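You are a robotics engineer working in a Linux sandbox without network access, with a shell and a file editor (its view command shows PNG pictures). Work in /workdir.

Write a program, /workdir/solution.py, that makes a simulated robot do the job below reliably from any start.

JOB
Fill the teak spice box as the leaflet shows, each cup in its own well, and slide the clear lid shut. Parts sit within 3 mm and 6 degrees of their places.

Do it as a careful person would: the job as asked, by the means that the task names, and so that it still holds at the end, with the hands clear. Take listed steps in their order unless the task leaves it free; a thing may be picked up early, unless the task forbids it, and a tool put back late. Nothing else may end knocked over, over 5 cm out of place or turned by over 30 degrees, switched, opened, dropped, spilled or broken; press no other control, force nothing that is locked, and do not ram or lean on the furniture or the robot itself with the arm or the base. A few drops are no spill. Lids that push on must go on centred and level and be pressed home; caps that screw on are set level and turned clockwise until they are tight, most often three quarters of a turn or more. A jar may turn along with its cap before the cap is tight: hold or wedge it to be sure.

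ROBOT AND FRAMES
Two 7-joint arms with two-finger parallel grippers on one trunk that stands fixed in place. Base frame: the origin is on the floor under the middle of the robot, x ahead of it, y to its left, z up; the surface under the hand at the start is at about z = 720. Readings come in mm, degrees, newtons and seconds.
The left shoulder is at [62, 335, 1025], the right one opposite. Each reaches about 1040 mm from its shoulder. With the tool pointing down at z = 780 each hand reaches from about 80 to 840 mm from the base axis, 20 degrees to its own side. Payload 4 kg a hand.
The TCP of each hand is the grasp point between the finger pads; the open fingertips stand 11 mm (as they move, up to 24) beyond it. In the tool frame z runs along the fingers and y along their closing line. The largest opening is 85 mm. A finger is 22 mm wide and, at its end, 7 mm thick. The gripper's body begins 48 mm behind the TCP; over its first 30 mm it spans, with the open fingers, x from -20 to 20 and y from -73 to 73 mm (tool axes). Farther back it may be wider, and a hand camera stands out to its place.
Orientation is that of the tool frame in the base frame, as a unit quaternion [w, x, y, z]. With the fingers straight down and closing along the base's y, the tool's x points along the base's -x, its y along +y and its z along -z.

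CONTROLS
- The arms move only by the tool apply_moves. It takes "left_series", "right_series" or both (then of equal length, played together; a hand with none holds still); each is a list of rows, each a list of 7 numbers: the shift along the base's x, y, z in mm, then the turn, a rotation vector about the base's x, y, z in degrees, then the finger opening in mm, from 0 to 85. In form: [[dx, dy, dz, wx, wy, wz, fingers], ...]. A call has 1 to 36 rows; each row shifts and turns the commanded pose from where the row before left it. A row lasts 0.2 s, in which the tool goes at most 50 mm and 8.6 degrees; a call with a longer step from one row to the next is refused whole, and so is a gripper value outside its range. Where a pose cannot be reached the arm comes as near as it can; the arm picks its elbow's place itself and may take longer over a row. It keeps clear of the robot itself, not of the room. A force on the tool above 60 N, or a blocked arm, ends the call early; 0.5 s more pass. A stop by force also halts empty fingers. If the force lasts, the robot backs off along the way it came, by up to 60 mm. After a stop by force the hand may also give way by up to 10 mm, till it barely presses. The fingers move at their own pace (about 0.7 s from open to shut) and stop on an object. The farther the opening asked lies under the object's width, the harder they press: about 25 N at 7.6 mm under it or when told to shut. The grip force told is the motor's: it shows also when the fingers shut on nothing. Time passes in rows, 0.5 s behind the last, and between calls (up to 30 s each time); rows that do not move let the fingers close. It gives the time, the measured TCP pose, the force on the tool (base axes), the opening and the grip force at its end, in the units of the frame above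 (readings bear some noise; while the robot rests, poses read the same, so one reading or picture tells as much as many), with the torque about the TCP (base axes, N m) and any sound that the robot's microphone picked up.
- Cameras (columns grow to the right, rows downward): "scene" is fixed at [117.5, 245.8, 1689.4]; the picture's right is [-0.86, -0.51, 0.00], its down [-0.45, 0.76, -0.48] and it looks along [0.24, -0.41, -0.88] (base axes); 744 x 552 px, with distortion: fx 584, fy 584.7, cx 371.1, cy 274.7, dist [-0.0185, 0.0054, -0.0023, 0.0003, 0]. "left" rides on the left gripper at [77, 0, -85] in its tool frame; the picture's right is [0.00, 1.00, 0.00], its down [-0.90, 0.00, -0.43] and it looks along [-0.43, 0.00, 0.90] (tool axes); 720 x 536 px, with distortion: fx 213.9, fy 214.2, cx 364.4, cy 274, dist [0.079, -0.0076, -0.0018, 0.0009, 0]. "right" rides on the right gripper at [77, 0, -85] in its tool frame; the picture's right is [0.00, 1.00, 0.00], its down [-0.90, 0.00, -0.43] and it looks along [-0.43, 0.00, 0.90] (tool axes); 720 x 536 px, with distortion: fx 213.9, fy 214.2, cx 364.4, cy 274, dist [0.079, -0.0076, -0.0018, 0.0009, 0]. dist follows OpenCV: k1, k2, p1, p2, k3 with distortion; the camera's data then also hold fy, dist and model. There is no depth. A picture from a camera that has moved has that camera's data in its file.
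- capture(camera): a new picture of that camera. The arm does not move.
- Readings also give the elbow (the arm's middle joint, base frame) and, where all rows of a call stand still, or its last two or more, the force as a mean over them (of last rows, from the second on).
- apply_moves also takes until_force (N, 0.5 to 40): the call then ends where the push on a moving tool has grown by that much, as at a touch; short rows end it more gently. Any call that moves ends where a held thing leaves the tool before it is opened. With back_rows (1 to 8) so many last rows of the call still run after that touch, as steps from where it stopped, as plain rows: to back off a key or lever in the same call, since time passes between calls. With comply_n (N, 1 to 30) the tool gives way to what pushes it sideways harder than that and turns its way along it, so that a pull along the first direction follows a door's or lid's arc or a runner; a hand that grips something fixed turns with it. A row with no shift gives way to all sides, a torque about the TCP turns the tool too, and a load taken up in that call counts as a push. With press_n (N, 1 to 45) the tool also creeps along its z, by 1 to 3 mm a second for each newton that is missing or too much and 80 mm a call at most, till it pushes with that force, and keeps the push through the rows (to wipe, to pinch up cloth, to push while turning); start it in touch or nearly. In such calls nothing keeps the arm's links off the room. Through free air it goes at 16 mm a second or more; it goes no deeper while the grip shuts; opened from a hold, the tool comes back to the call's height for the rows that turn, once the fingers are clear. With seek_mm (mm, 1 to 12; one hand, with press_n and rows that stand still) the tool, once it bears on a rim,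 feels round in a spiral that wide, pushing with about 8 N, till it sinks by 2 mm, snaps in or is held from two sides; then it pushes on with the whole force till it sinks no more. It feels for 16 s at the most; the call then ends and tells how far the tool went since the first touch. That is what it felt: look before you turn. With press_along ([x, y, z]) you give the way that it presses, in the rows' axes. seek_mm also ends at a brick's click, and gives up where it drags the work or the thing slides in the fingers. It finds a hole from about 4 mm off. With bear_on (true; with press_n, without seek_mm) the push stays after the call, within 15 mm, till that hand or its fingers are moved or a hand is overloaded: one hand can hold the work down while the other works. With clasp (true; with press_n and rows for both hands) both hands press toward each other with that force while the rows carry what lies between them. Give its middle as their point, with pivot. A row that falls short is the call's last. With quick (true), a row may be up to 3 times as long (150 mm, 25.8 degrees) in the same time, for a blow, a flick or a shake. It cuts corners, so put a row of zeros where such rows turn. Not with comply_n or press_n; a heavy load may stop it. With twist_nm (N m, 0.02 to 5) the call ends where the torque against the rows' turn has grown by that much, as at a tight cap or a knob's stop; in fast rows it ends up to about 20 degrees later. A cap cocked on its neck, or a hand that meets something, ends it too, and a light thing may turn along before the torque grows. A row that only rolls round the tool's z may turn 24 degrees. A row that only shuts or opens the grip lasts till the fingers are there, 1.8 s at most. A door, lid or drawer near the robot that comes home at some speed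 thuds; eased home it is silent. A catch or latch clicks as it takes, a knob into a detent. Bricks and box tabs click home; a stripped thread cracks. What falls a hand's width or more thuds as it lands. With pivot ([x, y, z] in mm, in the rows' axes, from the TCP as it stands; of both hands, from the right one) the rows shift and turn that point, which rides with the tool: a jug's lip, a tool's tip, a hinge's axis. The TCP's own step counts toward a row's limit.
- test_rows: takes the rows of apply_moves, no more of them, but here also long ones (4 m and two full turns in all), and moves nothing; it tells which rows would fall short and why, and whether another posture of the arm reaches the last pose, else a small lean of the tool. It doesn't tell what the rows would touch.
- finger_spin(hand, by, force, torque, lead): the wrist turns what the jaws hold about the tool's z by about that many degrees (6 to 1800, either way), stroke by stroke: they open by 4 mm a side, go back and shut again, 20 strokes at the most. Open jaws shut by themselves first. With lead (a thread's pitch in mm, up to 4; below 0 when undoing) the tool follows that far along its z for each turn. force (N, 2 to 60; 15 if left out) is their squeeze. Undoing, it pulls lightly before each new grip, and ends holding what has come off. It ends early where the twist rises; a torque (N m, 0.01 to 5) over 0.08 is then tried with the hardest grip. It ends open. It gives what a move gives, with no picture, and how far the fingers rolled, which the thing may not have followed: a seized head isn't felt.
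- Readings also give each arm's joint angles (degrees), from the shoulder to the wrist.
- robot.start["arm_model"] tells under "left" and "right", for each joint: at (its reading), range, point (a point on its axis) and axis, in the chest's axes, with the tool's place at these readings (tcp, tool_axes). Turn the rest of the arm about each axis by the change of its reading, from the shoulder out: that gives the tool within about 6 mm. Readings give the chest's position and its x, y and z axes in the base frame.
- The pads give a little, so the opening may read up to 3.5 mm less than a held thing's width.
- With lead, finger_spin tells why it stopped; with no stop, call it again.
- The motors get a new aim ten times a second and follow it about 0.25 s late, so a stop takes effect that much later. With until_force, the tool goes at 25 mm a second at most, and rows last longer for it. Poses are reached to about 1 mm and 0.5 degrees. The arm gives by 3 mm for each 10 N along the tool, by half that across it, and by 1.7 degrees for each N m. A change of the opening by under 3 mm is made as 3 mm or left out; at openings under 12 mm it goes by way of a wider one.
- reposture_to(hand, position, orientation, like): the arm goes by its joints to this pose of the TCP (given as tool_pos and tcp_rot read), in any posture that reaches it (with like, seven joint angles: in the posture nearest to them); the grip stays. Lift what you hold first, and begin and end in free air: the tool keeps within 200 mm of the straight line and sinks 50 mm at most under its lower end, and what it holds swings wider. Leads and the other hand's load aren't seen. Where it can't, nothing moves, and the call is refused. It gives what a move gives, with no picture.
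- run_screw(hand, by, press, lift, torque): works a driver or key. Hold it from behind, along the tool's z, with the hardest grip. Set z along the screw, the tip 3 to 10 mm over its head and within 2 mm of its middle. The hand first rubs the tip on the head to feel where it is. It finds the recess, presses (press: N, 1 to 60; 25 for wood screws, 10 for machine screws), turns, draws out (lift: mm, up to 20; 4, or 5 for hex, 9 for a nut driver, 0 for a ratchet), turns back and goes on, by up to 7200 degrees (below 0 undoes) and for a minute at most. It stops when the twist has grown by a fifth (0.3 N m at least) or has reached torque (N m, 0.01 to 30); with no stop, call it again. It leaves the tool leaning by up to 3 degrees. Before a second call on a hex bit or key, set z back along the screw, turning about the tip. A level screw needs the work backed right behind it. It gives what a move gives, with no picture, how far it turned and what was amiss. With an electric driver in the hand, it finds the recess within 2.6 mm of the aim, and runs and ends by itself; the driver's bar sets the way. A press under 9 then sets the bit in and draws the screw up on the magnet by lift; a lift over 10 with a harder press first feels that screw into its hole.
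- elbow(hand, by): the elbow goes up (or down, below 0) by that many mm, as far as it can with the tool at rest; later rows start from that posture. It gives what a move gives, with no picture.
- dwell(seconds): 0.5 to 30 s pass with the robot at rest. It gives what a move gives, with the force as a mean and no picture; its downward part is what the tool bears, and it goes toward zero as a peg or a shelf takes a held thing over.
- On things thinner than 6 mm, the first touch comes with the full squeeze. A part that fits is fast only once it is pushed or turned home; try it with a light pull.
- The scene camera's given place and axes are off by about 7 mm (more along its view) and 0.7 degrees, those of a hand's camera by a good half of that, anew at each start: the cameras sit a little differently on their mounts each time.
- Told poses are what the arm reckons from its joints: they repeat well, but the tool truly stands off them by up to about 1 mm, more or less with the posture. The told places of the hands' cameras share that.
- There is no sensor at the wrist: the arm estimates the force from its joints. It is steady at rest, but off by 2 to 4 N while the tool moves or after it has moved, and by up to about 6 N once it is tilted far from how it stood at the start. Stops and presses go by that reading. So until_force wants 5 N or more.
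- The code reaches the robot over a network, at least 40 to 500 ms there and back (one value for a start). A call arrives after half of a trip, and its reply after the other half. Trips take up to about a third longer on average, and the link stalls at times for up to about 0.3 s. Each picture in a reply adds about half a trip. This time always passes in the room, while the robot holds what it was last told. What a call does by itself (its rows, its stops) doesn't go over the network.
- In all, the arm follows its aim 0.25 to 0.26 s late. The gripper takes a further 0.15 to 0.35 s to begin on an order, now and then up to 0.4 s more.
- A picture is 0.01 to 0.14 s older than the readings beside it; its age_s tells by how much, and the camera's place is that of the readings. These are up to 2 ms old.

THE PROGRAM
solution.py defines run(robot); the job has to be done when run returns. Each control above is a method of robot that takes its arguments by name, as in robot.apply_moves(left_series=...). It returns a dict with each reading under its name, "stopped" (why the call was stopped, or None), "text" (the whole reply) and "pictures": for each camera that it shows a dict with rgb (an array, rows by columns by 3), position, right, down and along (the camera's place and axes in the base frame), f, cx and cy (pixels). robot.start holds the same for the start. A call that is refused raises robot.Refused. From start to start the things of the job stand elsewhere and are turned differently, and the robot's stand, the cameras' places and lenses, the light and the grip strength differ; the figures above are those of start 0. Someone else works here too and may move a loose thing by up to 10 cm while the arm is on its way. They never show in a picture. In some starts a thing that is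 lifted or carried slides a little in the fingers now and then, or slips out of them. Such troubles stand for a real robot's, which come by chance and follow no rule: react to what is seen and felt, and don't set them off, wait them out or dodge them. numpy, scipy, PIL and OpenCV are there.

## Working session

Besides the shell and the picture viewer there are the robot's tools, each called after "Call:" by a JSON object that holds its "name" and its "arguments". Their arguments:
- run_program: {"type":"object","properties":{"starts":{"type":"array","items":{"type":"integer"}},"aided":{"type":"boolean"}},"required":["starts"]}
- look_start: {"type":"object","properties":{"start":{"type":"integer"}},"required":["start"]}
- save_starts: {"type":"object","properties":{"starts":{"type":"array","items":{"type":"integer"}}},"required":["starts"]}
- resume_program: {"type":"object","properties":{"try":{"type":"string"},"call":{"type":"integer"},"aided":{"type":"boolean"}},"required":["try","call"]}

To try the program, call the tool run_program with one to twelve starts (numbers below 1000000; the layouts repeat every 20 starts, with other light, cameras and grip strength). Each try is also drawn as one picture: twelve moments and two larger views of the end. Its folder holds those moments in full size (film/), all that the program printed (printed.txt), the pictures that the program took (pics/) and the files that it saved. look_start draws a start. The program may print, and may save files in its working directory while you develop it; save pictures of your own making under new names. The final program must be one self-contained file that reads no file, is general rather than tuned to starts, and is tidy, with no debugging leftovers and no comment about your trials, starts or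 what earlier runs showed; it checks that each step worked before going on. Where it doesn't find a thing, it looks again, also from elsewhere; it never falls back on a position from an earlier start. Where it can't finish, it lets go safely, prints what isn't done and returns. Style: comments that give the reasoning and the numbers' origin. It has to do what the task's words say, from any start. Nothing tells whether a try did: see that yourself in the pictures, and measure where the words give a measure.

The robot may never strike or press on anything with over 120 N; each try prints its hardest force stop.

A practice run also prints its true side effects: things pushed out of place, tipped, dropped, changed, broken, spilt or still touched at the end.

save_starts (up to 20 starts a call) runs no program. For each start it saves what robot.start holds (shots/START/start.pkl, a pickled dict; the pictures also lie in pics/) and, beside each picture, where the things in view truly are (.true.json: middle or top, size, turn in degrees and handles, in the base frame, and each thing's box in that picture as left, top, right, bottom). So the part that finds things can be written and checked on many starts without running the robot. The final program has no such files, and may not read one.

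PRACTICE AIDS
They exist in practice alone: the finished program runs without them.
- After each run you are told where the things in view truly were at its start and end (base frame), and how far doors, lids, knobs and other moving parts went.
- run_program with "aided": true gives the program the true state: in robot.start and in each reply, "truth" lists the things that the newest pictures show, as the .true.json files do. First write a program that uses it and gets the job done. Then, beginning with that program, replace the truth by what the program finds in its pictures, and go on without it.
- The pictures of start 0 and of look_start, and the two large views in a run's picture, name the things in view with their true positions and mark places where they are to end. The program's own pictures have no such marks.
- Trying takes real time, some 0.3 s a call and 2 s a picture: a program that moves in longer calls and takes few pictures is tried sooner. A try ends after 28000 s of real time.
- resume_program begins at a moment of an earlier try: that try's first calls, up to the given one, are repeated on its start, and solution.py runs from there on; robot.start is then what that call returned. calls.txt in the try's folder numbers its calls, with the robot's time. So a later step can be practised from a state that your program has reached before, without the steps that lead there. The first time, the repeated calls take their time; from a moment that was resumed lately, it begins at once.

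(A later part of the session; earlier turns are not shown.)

```bash
cd /workdir; ls; ls dev; wc -l dev/p*.py; cat dev/mk.sh; ls -d tries/* 2>/dev/null | tail -20
```

```text
__pycache__
dev
pics
runs
shots
solution.py
start0
tmp
c1.py
calls.py
crop.py
e1.py
e2.py
e3.py
e4.py
e5.py
e6.py
ed.py
gather.py
held.py
m1.py
m2.py
m3.py
mk.sh
off.py
p1_core.py
p2_vision.py
p3_scene.py
p4_hand.py
p5_plan.py
p6_job.py
rec.py
replay.py
t1.py
t10.py
t11.py
t12.py
t13.py
t14.py
t15.py
t16.py
t17.py
t18.py
t19.py
t2.py
t20.py
t21.py
t22.py
t23.py
t24.py
t25.py
t26.py
t27.py
t28.py
t29.py
t3.py
t30.py
t31.py
t32.py
t33.py
t34.py
t35.py
t36.py
t37.py
t38.py
t39.py
t4.py
t40.py
t41.py
t5.py
t6.py
t7.py
t8.py
t9.py
view.py
vis0.py
x1.py
x2.py
x3.py
x4.py
x5.py
x_drop.py
x_sab.py
x_unw.py
xlib.py
  247 dev/p1_core.py
  355 dev/p2_vision.py
  350 dev/p3_scene.py
  178 dev/p4_hand.py
  166 dev/p5_plan.py
  415 dev/p6_job.py
 1711 total
#!/bin/bash
cd /workdir/dev; cat p[0-9]_*.py rec.py "$@" > ../solution.py; python3 -m py_compile ../solution.py && wc -l ../solution.py
```

```bash
cd /workdir/dev; cat p1_core.py p2_vision.py
```

```text
"""Fill the teak spice box as the leaflet shows and slide its clear lid shut.

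The hand cameras find everything by fitting edge models to their pictures. Each cup is looked
at, picked up, measured again in the fingers and set into its well, in the leaflet's order.
Where the lid has no room to run in, the box is turned for it and turned back afterwards.

Units are mm, degrees and newtons. A pose is a 4 x 4 matrix, in the base frame unless it is
said to be in another. The sizes of the things were measured in close-up pictures.
"""
import contextlib
import itertools
from collections import namedtuple

import cv2
import numpy as np
from numpy.linalg import inv, norm
from scipy.ndimage import maximum_filter
from scipy.optimize import least_squares, linear_sum_assignment
from scipy.spatial.transform import Rotation

# ---------------------------------------------------------------------------- the things

TABLE_Z = 720.0

# The board: origin in the middle of its top; the two sticks for the lid lie on its +x half.
BOARD_X, BOARD_Y, BOARD_Z = 410.0, 110.0, TABLE_Z + 8.6
STICKS_X = (191.0, 353.0)

# The leaflet, an A3 sheet on a stand: origin in the middle of its foot, +y toward its back.
LEAFLET_X, LEAFLET_HIGH, LEAFLET_LEAN = 210.0, 297.0, 27.0

# The box: origin in the middle of its underside, +x toward the end where the lid runs in.
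BOX_X, BOX_Y, BOX_TOP, WALL = 141.0, 77.0, 60.0, 10.0
FLOOR_Z, TRAY_Z, WELL_R = 8.0, 20.0, 22.7
SHELF_Z = 48.0    # the lid slides at this height, between two fences ...
FENCE_Y = 72.0
LIP_END = 111.0   # ... and from here on under two lips, 6 mm above the shelf.

# The leaflet shows the lid's end at the right. Its steps 2 to 5 fill the back row from left to
# right and then the front row; this is their order, with each well's place in the box.
WELLS = {"turmeric": (-96, 32), "mustard": (-32, 32), "chilli": (32, 32), "urad": (96, 32),
         "fennel": (-96, -32), "lentil": (-32, -32), "cumin": (32, -32), "coriander": (96, -32)}

# A cup: origin in the middle of its rim, +z out of its mouth.
CUP_R, CUP_HIGH = 22.0, 36.0

# Each spice against the white board, in logarithms: brightness, red over green, green over blue.
COLOURS = {"turmeric": (-0.22, 0.15, 0.59), "mustard": (-0.91, 0.05, -0.05),
           "chilli": (-0.60, 0.73, 0.05), "urad": (0.05, 0.00, 0.00),
           "fennel": (-0.32, -0.12, 0.39), "lentil": (-0.27, 0.36, 0.30),
           "cumin": (-0.62, 0.21, 0.15), "coriander": (-0.11, 0.07, 0.17)}
DULL = ("mustard", "urad", "cumin", "coriander")  # bare steel can pass for one of these

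# The lid: origin in the middle of its underside, x along its length. The knob is in its middle.
LID_X, LID_Y, LID_THICK = 135.5, 71.0, 4.0
KNOB_X, KNOB_Y, KNOB_TOP = 9.0, 16.0, 24.0
LID_SHUT = LID_X - (BOX_X - WALL)  # the lid's x in the box when it meets the far wall


class Setback(Exception):
    """A step did not work; the caller looks again and tries anew."""


# ---------------------------------------------------------------------------- poses

UP = np.array([0.0, 0.0, 1.0])


def shift(x=0.0, y=0.0, z=0.0):
    pose = np.eye(4)
    pose[:3, 3] = x, y, z
    return pose


def turn(x=0.0, y=0.0, z=0.0):
    """The pose that turns by this rotation vector."""
    pose = np.eye(4)
    pose[:3, :3] = cv2.Rodrigues(np.radians([x, y, z]))[0]
    return pose


POINTING_DOWN = turn(y=180)
# A cup in another posture, in the frame of one that stands on the same spot.
UPSIDE_DOWN = shift(z=-CUP_HIGH) @ turn(y=180)
ON_ITS_SIDE = shift(-CUP_HIGH / 2, 0, CUP_R - CUP_HIGH) @ turn(y=-90)


def place(pose, points):
    return np.asarray(points, float) @ pose[:3, :3].T + pose[:3, 3]


def middle_of(cup):
    return place(cup, (0, 0, -CUP_HIGH / 2))


def nudged(pose, by):
    """The pose shifted by by[:3] and turned by by[3:], both in its own axes."""
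    return pose @ shift(*by[:3]) @ turn(*by[3:])


def turn_between(a, b):
    return Rotation.from_matrix(b[:3, :3] @ a[:3, :3].T).as_rotvec(degrees=True)


def apart(a, b):
    return norm(a[:3, 3] - b[:3, 3])


def angle(u, v):
    return np.degrees(np.arctan2(norm(np.cross(u, v)), np.dot(u, v)))


def wrapped(degrees, period=360.0):
    return (degrees + period / 2) % period - period / 2


def heading(vector):
    return np.degrees(np.arctan2(vector[1], vector[0]))


def yaw_of(pose):
    return heading(pose[:3, 0])


def lean_to(axis):
    """The shortest rotation vector that takes the vertical to this axis."""
    about = np.radians(heading(axis) + 90)
    return angle(UP, axis) * np.array([np.cos(about), np.sin(about), 0.0])


def tool_pose(position, yaw, pitch=0.0):
    """Fingers down, the camera looking toward yaw, the fingers swung that way by pitch."""
    return shift(*position) @ turn(z=yaw) @ turn(y=-pitch) @ POINTING_DOWN


# ---------------------------------------------------------------------------- the gripper's shape

def fingertip(opening):
    """How far the tips stand beyond the TCP: they swing on 57 mm links, from 11 mm when open."""
    return np.sqrt(57.15 ** 2 - (opening / 2 - 4.9) ** 2) - 32.2


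def prism(outline, half_x):
    """Points about 6 mm apart round a (y, z) outline, at both faces and halfway between."""
    corners = np.array(outline, float)
    rim = np.vstack([np.linspace(a, b, int(norm(b - a) / 6) + 1, endpoint=False)
                     for a, b in zip(corners, np.roll(corners, -1, 0))])
    return np.vstack([np.insert(rim, 0, x, axis=1) for x in (-half_x, 0, half_x)])


def gripper_parts(opening):
    """The convex parts of the gripper, each as points in the tool frame."""
    y, z = opening / 2, fingertip(opening)
    finger = [
        prism([(y, z), (y + 7, z), (y + 7, z - 38), (y, z - 38)], 11),                  # pad
        prism([(y + 7, z - 6), (y + 14, z - 7), (y + 14, z - 42), (y + 7, z - 42)], 7.5),  # its back
        prism([(y + 2, z - 39), (y + 15, z - 39), (y + 33, z - 46), (y + 30, z - 56),
               (y + 2, z - 52)], 13.5),                                                 # knuckle
        prism([(y + 34, z - 48), (73, -92), (56, -92), (y + 20, z - 52)], 13.5),        # outer link
        prism([(y + 1, z - 42), (y + 8, z - 38), (y + 15, z - 46), (20, -82), (5, -76)], 19.5)]
    palm = prism([(-20, -46), (20, -46), (38, -70), (38, -140), (-38, -140), (-38, -70)], 20)
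    return finger + [part * [1, -1, 1] for part in finger] + [palm]


# ---------------------------------------------------------------------------- pictures

class View:
    """A picture from a hand's camera, with where the camera and the tool stood."""

    def __init__(self, picture, hand):
        self.hand, self.tool, self.opening = hand, hand.pose, hand.opening
        self.rgb = picture["rgb"]
        self.focal = np.array([picture["f"], picture.get("fy", picture["f"])])
        self.middle = np.array([picture["cx"], picture["cy"]])
        self.dist = np.array(picture.get("dist", np.zeros(5)), float)
        self.told = shift(*picture["position"])
        axes = np.column_stack([picture[name] for name in ("right", "down", "along")])
        self.told[:3, :3] = Rotation.from_matrix(axes).as_matrix()
        # In the logarithm an edge is as strong in shade as in light; the 25 keeps the grain
        # of the darkest parts from counting as edges.
        self.tone = cv2.GaussianBlur(np.log(self.rgb.astype(np.float32) + 25), (0, 0), 0.7)
        self.remount()

    def remount(self):
        """Take over the hand's camera calibration and mask what the gripper hides."""
        self.camera = nudged(self.told, self.hand.mount_error)
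        hidden = np.zeros(self.rgb.shape[:2], np.uint8)
        for part in gripper_parts(self.opening):
            pixels = self.project(place(self.tool, part)).astype(np.int32)
            cv2.fillConvexPoly(hidden, cv2.convexHull(pixels), 1)
        hidden[[0, -1]] = hidden[:, [0, -1]] = 1
        self.clear = 1 - cv2.dilate(hidden, np.ones((7, 7), np.uint8))
        self.blurred_edges = {}

    def edges(self, blur):
        """Cos and sin of twice each edge's normal; the stronger the edge, the nearer 1 in size."""
        if blur not in self.blurred_edges:
            if blur:
                field = cv2.GaussianBlur(self.edges(0), (0, 0), blur) * blur ** 0.5
            else:
                field = edge_directions(self.tone, 0.05) * self.clear[..., None]
            self.blurred_edges[blur] = field
        return self.blurred_edges[blur]

    @property
    def eye(self):
        return self.camera[:3, 3]

    def project(self, points, camera=None):
        local = place(inv(self.camera if camera is None else camera), points)
        depth = np.maximum(local[..., 2], 1.0)
        x, y = local[..., 0] / depth, local[..., 1] / depth
        k1, k2, p1, p2, k3 = self.dist
        r2 = np.minimum(x * x + y * y, 6.0)  # past the picture's corners the polynomial folds back
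        gain = 1 + r2 * (k1 + r2 * (k2 + r2 * k3))
        bent = np.stack([x * gain + 2 * p1 * x * y + p2 * (r2 + 2 * x * x),
                         y * gain + 2 * p2 * x * y + p1 * (r2 + 2 * y * y)], -1)
        return np.clip(bent * self.focal + self.middle, -3000, 3000)

    def across(self, points, tangents):
        """The pixels of these edge points and the edges' normals in the picture."""
        pixels = self.project(points)
        along = self.project(points + 0.5 * tangents) - pixels
        along /= norm(along, axis=-1, keepdims=True) + 1e-9
        return pixels, along[..., ::-1] * [1, -1]

    def shows(self, pixels):
        return sample(self.clear, pixels, cv2.INTER_NEAREST) > 0


def edge_directions(tone, half):
    """Cos and sin of twice the gradient's direction, weighted 0.5 where its size is half."""
    gx, gy = (cv2.Scharr(tone, -1, *order, scale=1 / 32) for order in ((1, 0), (0, 1)))
    xx, yy, xy = (np.einsum("ijk,ijk->ij", a, b) for a, b in ((gx, gx), (gy, gy), (gx, gy)))
    size = np.sqrt(xx + yy) + 1e-6
    return np.dstack([xx - yy, 2 * xy]) / (size * (size + half))[..., None]


def sample(image, pixels, how=cv2.INTER_LINEAR):
    """The image's values at an array of pixels of any shape."""
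    flat = pixels.reshape(-1, 2).astype(np.float32)
    rows = np.resize(flat, (len(flat) // 1024 + 1, 1024, 2))  # remap wants a map of modest sides
    values = cv2.remap(image, rows, None, how, borderMode=cv2.BORDER_REPLICATE)
    channels = image.shape[2:]
    return values.reshape(-1, *channels)[:len(flat)].reshape(pixels.shape[:-1] + channels)


# ---------------------------------------------------------------------------- edge models
# A model is an array with a row for each edge point: its place, the edge's direction, and the
# direction toward the darker side (zero where glare or the background may turn that round).

def line(start, end, spacing=8.0, dark=(0, 0, 0)):
    start, end = np.array(start, float), np.array(end, float)
    count = max(int(norm(end - start) / spacing), 2)
    share = (np.arange(count)[:, None] + 0.5) / count
    along = (end - start) / norm(end - start)
    return np.hstack([start + share * (end - start), np.tile([*along, *dark], (count, 1))])


def circle(x, y, z, radius, count):
    at = np.arange(count) * 2 * np.pi / count
    out = np.column_stack([np.cos(at), np.sin(at), 0 * at])
    return np.hstack([[x, y, z] + radius * out, np.cross(UP, out), 0 * out])


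def rectangle(x, y, z, spacing=8.0, dark_outward=0):
    return np.vstack([edge for s in (-1, 1) for edge in (
        line((-x, s * y, z), (x, s * y, z), spacing, (0, s * dark_outward, 0)),
        line((s * x, -y, z), (s * x, y, z), spacing, (s * dark_outward, 0, 0)))])


def across_box(x, z, spacing=8.0):
    return line((x, WALL - BOX_Y, z), (x, BOX_Y - WALL, z), spacing)


# What tells the ends of the box apart, and the rest of what shows even with the lid on.
BOX_ENDS = np.vstack([across_box(-BOX_X, BOX_TOP, 4), across_box(WALL - BOX_X, BOX_TOP),
                      across_box(BOX_X, SHELF_Z, 4), across_box(BOX_X - WALL, SHELF_Z)])
BOX_SIDES = np.vstack([line((-BOX_X, y, BOX_TOP), (BOX_X, y, BOX_TOP), 6) for y in (-BOX_Y, BOX_Y)])
BOX_BLOCKS = np.array([  # low and high corners of the tray and the four walls
    [(-BOX_X, -BOX_Y, 0), (BOX_X, BOX_Y, TRAY_Z)],
    [(-BOX_X, -BOX_Y, 0), (WALL - BOX_X, BOX_Y, BOX_TOP)],
    [(BOX_X - WALL, -BOX_Y, 0), (BOX_X, BOX_Y, SHELF_Z)],
    [(-BOX_X, -BOX_Y, 0), (BOX_X, WALL - BOX_Y, BOX_TOP)],
    [(-BOX_X, BOX_Y - WALL, 0), (BOX_X, BOX_Y, BOX_TOP)]])

BOARD_EDGES = rectangle(BOARD_X - 5, BOARD_Y - 5, 0, 12, 1)  # the white face, in a wooden border

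# Of the clear lid only the knob shows, and a brown frame, 4 mm wide, that is printed on it.
LID_FRAME = rectangle(131.5, 64, 4.5)
KNOB_FACE = rectangle(KNOB_X, KNOB_Y, KNOB_TOP, 4)
LID_EDGES = np.vstack([rectangle(133.5, 66, 4.5, 9, -1), rectangle(129.5, 62, 4.5, 9, 1),
                       KNOB_FACE])

LEAFLET_FACE = turn(x=-LEAFLET_LEAN)
LEAFLET_FOOT = line((-LEAFLET_X, 0, 0), (LEAFLET_X, 0, 0))
LEAFLET_EDGES = np.vstack([LEAFLET_FOOT] + [
    line((x, 0, 0), place(LEAFLET_FACE, (x, 0, LEAFLET_HIGH))) for x in (-LEAFLET_X, LEAFLET_X)])

RIM_R = CUP_R - 1  # from afar, the two edges of a cup's thin rim blur into one at this radius
CUP_RIM = circle(0, 0, 0, RIM_R, 48)
CUP_MOUTH, CUP_LIP = circle(0, 0, 0, CUP_R - 1.3, 34), circle(0, 0, 0, CUP_R, 34)
# The foot is rounded by 4 mm: its outline from above, and the border of its flat.
CUP_FOOT = circle(0, 0, 2.4 - CUP_HIGH, CUP_R - 0.4, 56)
CUP_SOLE = circle(0, 0, 1 - CUP_HIGH, CUP_R - 1.3, 36)
# A lying cup roughly, for sweeping: the crests of its ends, and its sides.
LYING_CUP = np.vstack([edge for s in (-1, 1) for edge in (
    line((s * 17, -13, 6), (s * 17, 13, 6), 3), line((-15, s * 22, -10), (15, s * 22, -10), 5))])


def box_edges(filled):
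    """The box with cups in these wells and nothing in the others."""
    rings = [circle(x, y, FLOOR_Z + CUP_HIGH, RIM_R, 16) if name in filled
             else circle(x, y, TRAY_Z, WELL_R, 24) for name, (x, y) in WELLS.items()]
    return np.vstack([*rings, rectangle(BOX_X - WALL, BOX_Y - WALL, TRAY_Z), BOX_SIDES, BOX_ENDS])


def box_blocks(rims):
    """What hides the box's edges: its own parts, and cups with their rims at these places."""
    return [*BOX_BLOCKS, *(np.add(rim, [(-CUP_R, -CUP_R, -CUP_HIGH), (CUP_R, CUP_R, 0)])
                           for rim in rims)]


def facing(edges, eye):
    return (edges[:, :2] * (eye[:2] - edges[:, :2])).sum(1) > 0


def arc(z, radius, toward, count, wide):
    ring = circle(0, 0, z, radius, count)
    return ring[abs(wrapped(heading(ring.T) - heading(toward))) < wide / 2]


def knob_edges(eye):
    """The knob's top, and the foot and the corners of those of its sides that face the eye."""
    parts = [KNOB_FACE]
    corners = np.array([(1, 1, 1), (-1, 1, 1), (-1, -1, 1), (1, -1, 1)]) * [KNOB_X, KNOB_Y, LID_THICK]
    for a, b in zip(corners, np.roll(corners, -1, 0)):
        if np.cross(b - a, eye - a)[2] < 0:
            parts += [line(a, b, 4), *(line(c, (*c[:2], KNOB_TOP)) for c in (a, b))]
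    return np.vstack(parts)


def cup_sides(eye, top=-1, spacing=3.5):
    """The two lines where a cup's wall turns away from the eye."""
    sides = [np.empty((0, 9))]
    for side in (-1, 1) if norm(eye[:2]) > 1.5 * CUP_R else ():
        at = np.radians(heading(eye)) + side * np.arccos(CUP_R / norm(eye[:2]))
        x, y = (CUP_R - 0.2) * np.cos(at), (CUP_R - 0.2) * np.sin(at)
        sides.append(line((x, y, top), (x, y, 3 - CUP_HIGH), spacing * norm(eye) / norm(eye[:2])))
    return np.vstack(sides)


def cup_edges(eye):
    """From the side or from below, the rim shows its outer edge and the foot its flat."""
    if angle(UP, eye) < 62:
        return np.vstack([CUP_RIM, CUP_FOOT[facing(CUP_FOOT, eye)][::2], cup_sides(eye, -5, 5)])
    return np.vstack([CUP_LIP[facing(CUP_LIP, eye) | (eye[2] > 40)], cup_sides(eye),
                      CUP_SOLE[facing(CUP_SOLE, eye) | (eye[2] < -40 - CUP_HIGH)]])


def mouth_edges(eye):
    """A mouth has a second edge on its far side, where the spice meets the wall ..."""
    return np.vstack([arc(0, RIM_R, eye, 32, 180), arc(0, CUP_R, -eye, 32, 180),
                      arc(-4, CUP_R - 1.7, -eye, 48, 120)])


def underside_edges(eye):
    """... and an underside has one on its near side, where its rounding ends."""
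    return np.vstack([circle(0, 0, 0, CUP_R - 1.6, 32), arc(-4, CUP_R, eye, 48, 120)])


def held_rim_edges(eye):
    """This close the rim has a width: its near half shows its inner edge, the rest its outer."""
    near = facing(CUP_MOUTH, eye)
    return np.vstack([CUP_MOUTH[near], CUP_LIP[~near]])


def held_cup_edges(eye):
    return np.vstack([held_rim_edges(eye), CUP_FOOT[facing(CUP_FOOT, eye)], cup_sides(eye, -5, 2)])


def pad_edges(opening):
    """The outline of the two finger pads as their own camera sees it, in the tool frame.

    The corners of a pad's tip are rounded by 6 mm; the third edge lies on the nearer of them.
    """
    y, z = opening / 2 + 0.3, fingertip(opening)
    return np.vstack([edge for s in (-1, 1) for edge in (
        line((-11, s * y, z - 28), (-11, s * y, z - 6), 2, (0, s, 0)),
        line((-5, s * y, z), (5, s * y, z), 1, (0, s, 0)),
        line((10, s * (y + 1), z - 2.7), (10, s * (y + 6), z - 2.7), 0.6, (0, 0, -1)))])


# ---------------------------------------------------------------------------- finding and fitting

def edge_field(views, xs, ys, z):
    """Edges as seen on the level z, as cos and sin of twice their direction.

    Each view's edges count for 1 at the most. Only what really lies at that height falls on
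    the same place in all the views and adds up.
    """
    grid = np.stack([*np.meshgrid(xs, ys), np.full((len(ys), len(xs)), z)], -1)
    field, count = 0, 0.5
    for view in views:
        pixels = view.project(grid)
        steep = norm(grid[..., :2] - view.eye[:2], axis=-1) < 1.8 * (view.eye[2] - z)
        seen = cv2.erode((view.shows(pixels) & steep).astype(np.uint8), np.ones((3, 3), np.uint8))
        field = field - edge_directions(sample(view.tone, pixels), 0.06) * seen[..., None]
        count = count + seen[..., None]
    return cv2.split(cv2.GaussianBlur((field / count).astype(np.float32), (0, 0), 0.7))


def sweep(views, model, z, area, cell, yaws=(0,), count=1):
    """The best few poses of a level model, tried all over the area (x from, to, y from, to)."""
    pad = int(norm(model[:, :2], axis=1).max() / cell) + 2
    xs, ys = (np.arange(low - pad * cell, high + pad * cell, cell)
              for low, high in (area[:2], area[2:]))
    layers = [(model[model[:, 2] == level], edge_field(views, xs, ys, z + level))
              for level in np.unique(model[:, 2])]
    best, best_yaw = np.full((2, len(ys), len(xs)), -1.0)
    for yaw in yaws:
        score = 0
        for edges, field in layers:
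            ix, iy, _ = (np.rint(place(turn(z=yaw), edges[:, :3]) / cell).astype(int) + pad).T
            twice = 2 * (np.arctan2(edges[:, 4], edges[:, 3]) + np.radians(yaw))
            for part, weights in zip(field, (np.cos(twice), np.sin(twice))):
                kernel = np.zeros((2 * pad + 1, 2 * pad + 1), np.float32)
                np.add.at(kernel, (iy, ix), weights / len(model))
                score = score + cv2.filter2D(part, -1, kernel, borderType=cv2.BORDER_CONSTANT)
        best_yaw[score > best] = yaw
        best = np.maximum(best, score)
    peaks = np.argwhere((best == maximum_filter(best, int(30 / cell)))[pad:-pad, pad:-pad]) + pad
    peaks = sorted(map(tuple, peaks), key=lambda peak: -best[peak])[:count]
    return [shift(xs[ix], ys[iy], z) @ turn(z=best_yaw[iy, ix]) for iy, ix in peaks]


def edges_seen(model, pose, view):
    """A round thing's outline depends on the eye, so its model is a function of that."""
    return model(place(inv(pose), view.eye)) if callable(model) else model


def agreement(views, model, poses, blur=1.0):
    """For each of these poses, the mean strength of the edges that run along the model's."""
    total, count = np.zeros(len(poses)), 1e-6
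    for view in views:
        edges = edges_seen(model, poses[0], view)
        turned = np.swapaxes(poses[:, :3, :3], 1, 2)
        pixels, normals = view.across(edges[:, :3] @ turned + poses[:, None, :3, 3],
                                      edges[:, 3:6] @ turned)
        field, (nx, ny) = sample(view.edges(blur), pixels), np.moveaxis(normals, -1, 0)
        total = total + (field[..., 0] * (nx * nx - ny * ny) + field[..., 1] * 2 * nx * ny).sum(1)
        count += 0.1 * len(edges) + 0.9 * view.shows(pixels[0]).sum()
    return total / count


def score_of(views, model, pose):
    return agreement(views, model, pose[None])[0]


def search(views, model, pose, spread, blurs=(3, 3, 2, 2, 1, 1, 1), tries=200, posture=shift()):
    """Cross-entropy search round the pose, from blurred edges to sharp; gives pose and score.

    The spread is along and about the pose's axes. With a posture, the model lies so in it.
    """
    chance = np.random.default_rng(0)
    mean, scatter = np.zeros(6), np.diag(np.square(spread, dtype=float))
    for blur in blurs:
        steps = np.vstack([mean, chance.multivariate_normal(mean, scatter, tries)])
        poses = np.tile(np.eye(4), (len(steps), 1, 1))
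        poses[:, :3, :3] = Rotation.from_rotvec(steps[:, 3:], degrees=True).as_matrix()
        poses[:, :3, 3] = steps[:, :3]
        scores = agreement(views, model, pose @ poses @ posture, blur)
        best = steps[np.argsort(-scores)[:tries // 10]]
        mean, scatter = best.mean(0), 0.8 * np.cov(best.T) + 0.2 * scatter
    pose = nudged(pose, mean) @ posture
    return pose, score_of(views, model, pose)


def best_of(views, model, guesses, spread):
    """The pose and score of the guess that ends best when each is followed up."""
    return max((search(views, model, guess, spread) for guess in guesses), key=lambda end: end[1])


def lying_at(views, spot, every):
    """The pose and score of a cup that lies about there, with its yaw tried every so often."""
    guesses = [spot @ turn(z=yaw) @ ON_ITS_SIDE for yaw in range(0, 360, every)]
    return best_of(views, cup_edges, guesses, (5, 5, 5, 9, 14, 0))


def behind_blocks(points, eye, blocks):
    """Which points a block hides from the eye; all in one frame."""
    toward = eye - points + 1e-9
    hidden = np.zeros(len(points), bool)
    for low, high in blocks:
        a, b = (low + 0.5 - points) / toward, (high - 0.5 - points) / toward
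        hidden |= np.maximum(np.minimum(a, b).max(1), 0) < np.maximum(a, b).min(1)
    return hidden


class Match:
    """Where a view shows the edges of a model, sought within some pixels of where they should be."""

    def __init__(self, view, model, pose, reach, blocks=()):
        model = edges_seen(model, pose, view)
        points = place(pose, model[:, :3])
        pixels, normals = view.across(points, model[:, 3:6] @ pose[:3, :3].T)
        darker = view.project(points + 0.5 * model[:, 6:] @ pose[:3, :3].T) - pixels
        sense = -np.sign((darker * normals).sum(1))[:, None]
        offsets = np.arange(-reach - 1, reach + 1.1, 0.5)
        profile = sample(view.tone, pixels[:, None] + offsets[:, None] * normals[:, None],
                         cv2.INTER_CUBIC)
        rise, offsets = profile[:, 2:] - profile[:, :-2], offsets[2:-2]
        strength = np.where(sense == 0, norm(rise, axis=2), sense * rise.sum(2) / np.sqrt(3))
        before, here, after = strength[:, :-2], strength[:, 1:-1], strength[:, 2:]
        # The strongest peak wins, with a bias toward the near ones; 0.03 is above the grain.
        merit = ((here > before) & (here >= after) & (here > 0.03)) * here
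        pick = np.arange(len(model)), (merit * np.exp(-(offsets / reach) ** 2)).argmax(1)
        bend = np.minimum(before[pick] - 2 * here[pick] + after[pick], -1e-6)
        offset = offsets[pick[1]] + np.clip(0.5 * (before[pick] - after[pick]) / bend, -1, 1) * 0.5
        in_sight = np.ones(len(model), bool)
        if blocks is not None:  # None is for the gripper itself, which nothing hides
            eye = place(inv(pose), view.eye)
            in_sight = view.shows(pixels) & ~behind_blocks(model[:, :3], eye, blocks)
        keep = in_sight & (merit[pick] > 0)
        self.view, self.points, self.normals = view, model[keep, :3], normals[keep]
        self.pixels = (pixels + offset[:, None] * normals)[keep]
        self.in_sight, self.close = in_sight.sum(), (keep & (abs(offset) < 0.8)).sum()

    def misfit(self, pose, camera=None):
        pixels = self.view.project(place(pose, self.points), camera)
        return ((pixels - self.pixels) * self.normals).sum(1)


def support(views, model, pose, blocks=()):
    """The share of the model's edges in sight that the views show in their places."""
    matches = [Match(view, model, pose, 3, blocks) for view in views]
    return sum(m.close for m in matches) / (sum(m.in_sight for m in matches) + 10)


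def solve(misfits, spread):
    """Robust least squares from zero; spread is how far each unknown is expected to go."""
    def residuals(x):
        off = np.concatenate(misfits(x * spread)) / 0.6  # Cauchy's loss: a pixel off counts little
        return np.concatenate([np.sign(off) * np.sqrt(np.log1p(off * off)), x])

    spread = np.array(spread, float)
    return least_squares(residuals, np.zeros(len(spread)), max_nfev=30).x * spread


LEVEL = (10, 10, 1, 0, 0, 5)  # the spread of a thing that stands flat on a known surface


def fit(views, model, pose, spread=LEVEL, blocks=(), reaches=(6, 4, 3, 2, 2)):
    """Pull the model's pose onto the edges in the views."""
    for reach in reaches:
        matches = [Match(view, model, pose, reach, blocks) for view in views]
        pose = nudged(pose, solve(lambda x: [m.misfit(nudged(pose, x)) for m in matches], spread))
    return pose


def fit_held_cup(view, cup, foot_shows):
    """Between the flat pads a cup can only slide and pitch; mostly it slides along its axis.

    The rim alone tells that. The foot tells the rest, but a well below it looks much the same,
    so a fit far from where the cup should be has to be clearly the better one.
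    """
    slid = np.array([cup @ shift(z=z) for z in np.arange(-16, 8, 0.5)])
    cup = slid[agreement([view], held_rim_edges, slid, 2).argmax()]
    if not foot_shows:
        return cup
    guesses = cup, search([view], held_cup_edges, cup, (2.5, 0.3, 2, 0, 6, 0))[0]
    near, far = (fit([view], held_cup_edges, guess, (0.7, 0.3, 1, 0, 1.5, 0), reaches=(4, 3, 2, 2))
                 for guess in guesses)
    gain = support([view], held_cup_edges, far) - support([view], held_cup_edges, near)
    return far if gain > 0.1 else near


def calibrate(hand, views, box=None):
    """Find how the hand's camera really sits; gives the box's pose, fitted along with it.

    The finger pads alone fix the camera's place, which is off by up to 15 mm (30 pixels).
    The box, level and seen from several sides, then fixes its axes.
    """
    rough = box is None
    spread = [4, 4, 8] + [0.05 if rough else 1] * 3 + [10, 10, 3, 0, 0, 5]
    for reach in (32, 24, 12, 6, 3) if rough else (6, 4, 3, 2, 2):
        fingers = [Match(v, pad_edges(v.opening), v.tool, reach, None) for v in views]
        walls = [] if rough else [Match(v, box_edges(()), box, reach, BOX_BLOCKS) for v in views]

        def misfits(x):
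            error = hand.mount_error + x[:6]
            return ([m.misfit(m.view.tool, nudged(m.view.told, error)) for m in fingers]
                    + [m.misfit(nudged(box, x[6:]), nudged(m.view.told, error)) for m in walls])

        change = solve(misfits, spread)
        hand.mount_error = hand.mount_error + change[:6]
        box = None if rough else nudged(box, change[6:])
        for view in views:
            view.remount()
    return box
```

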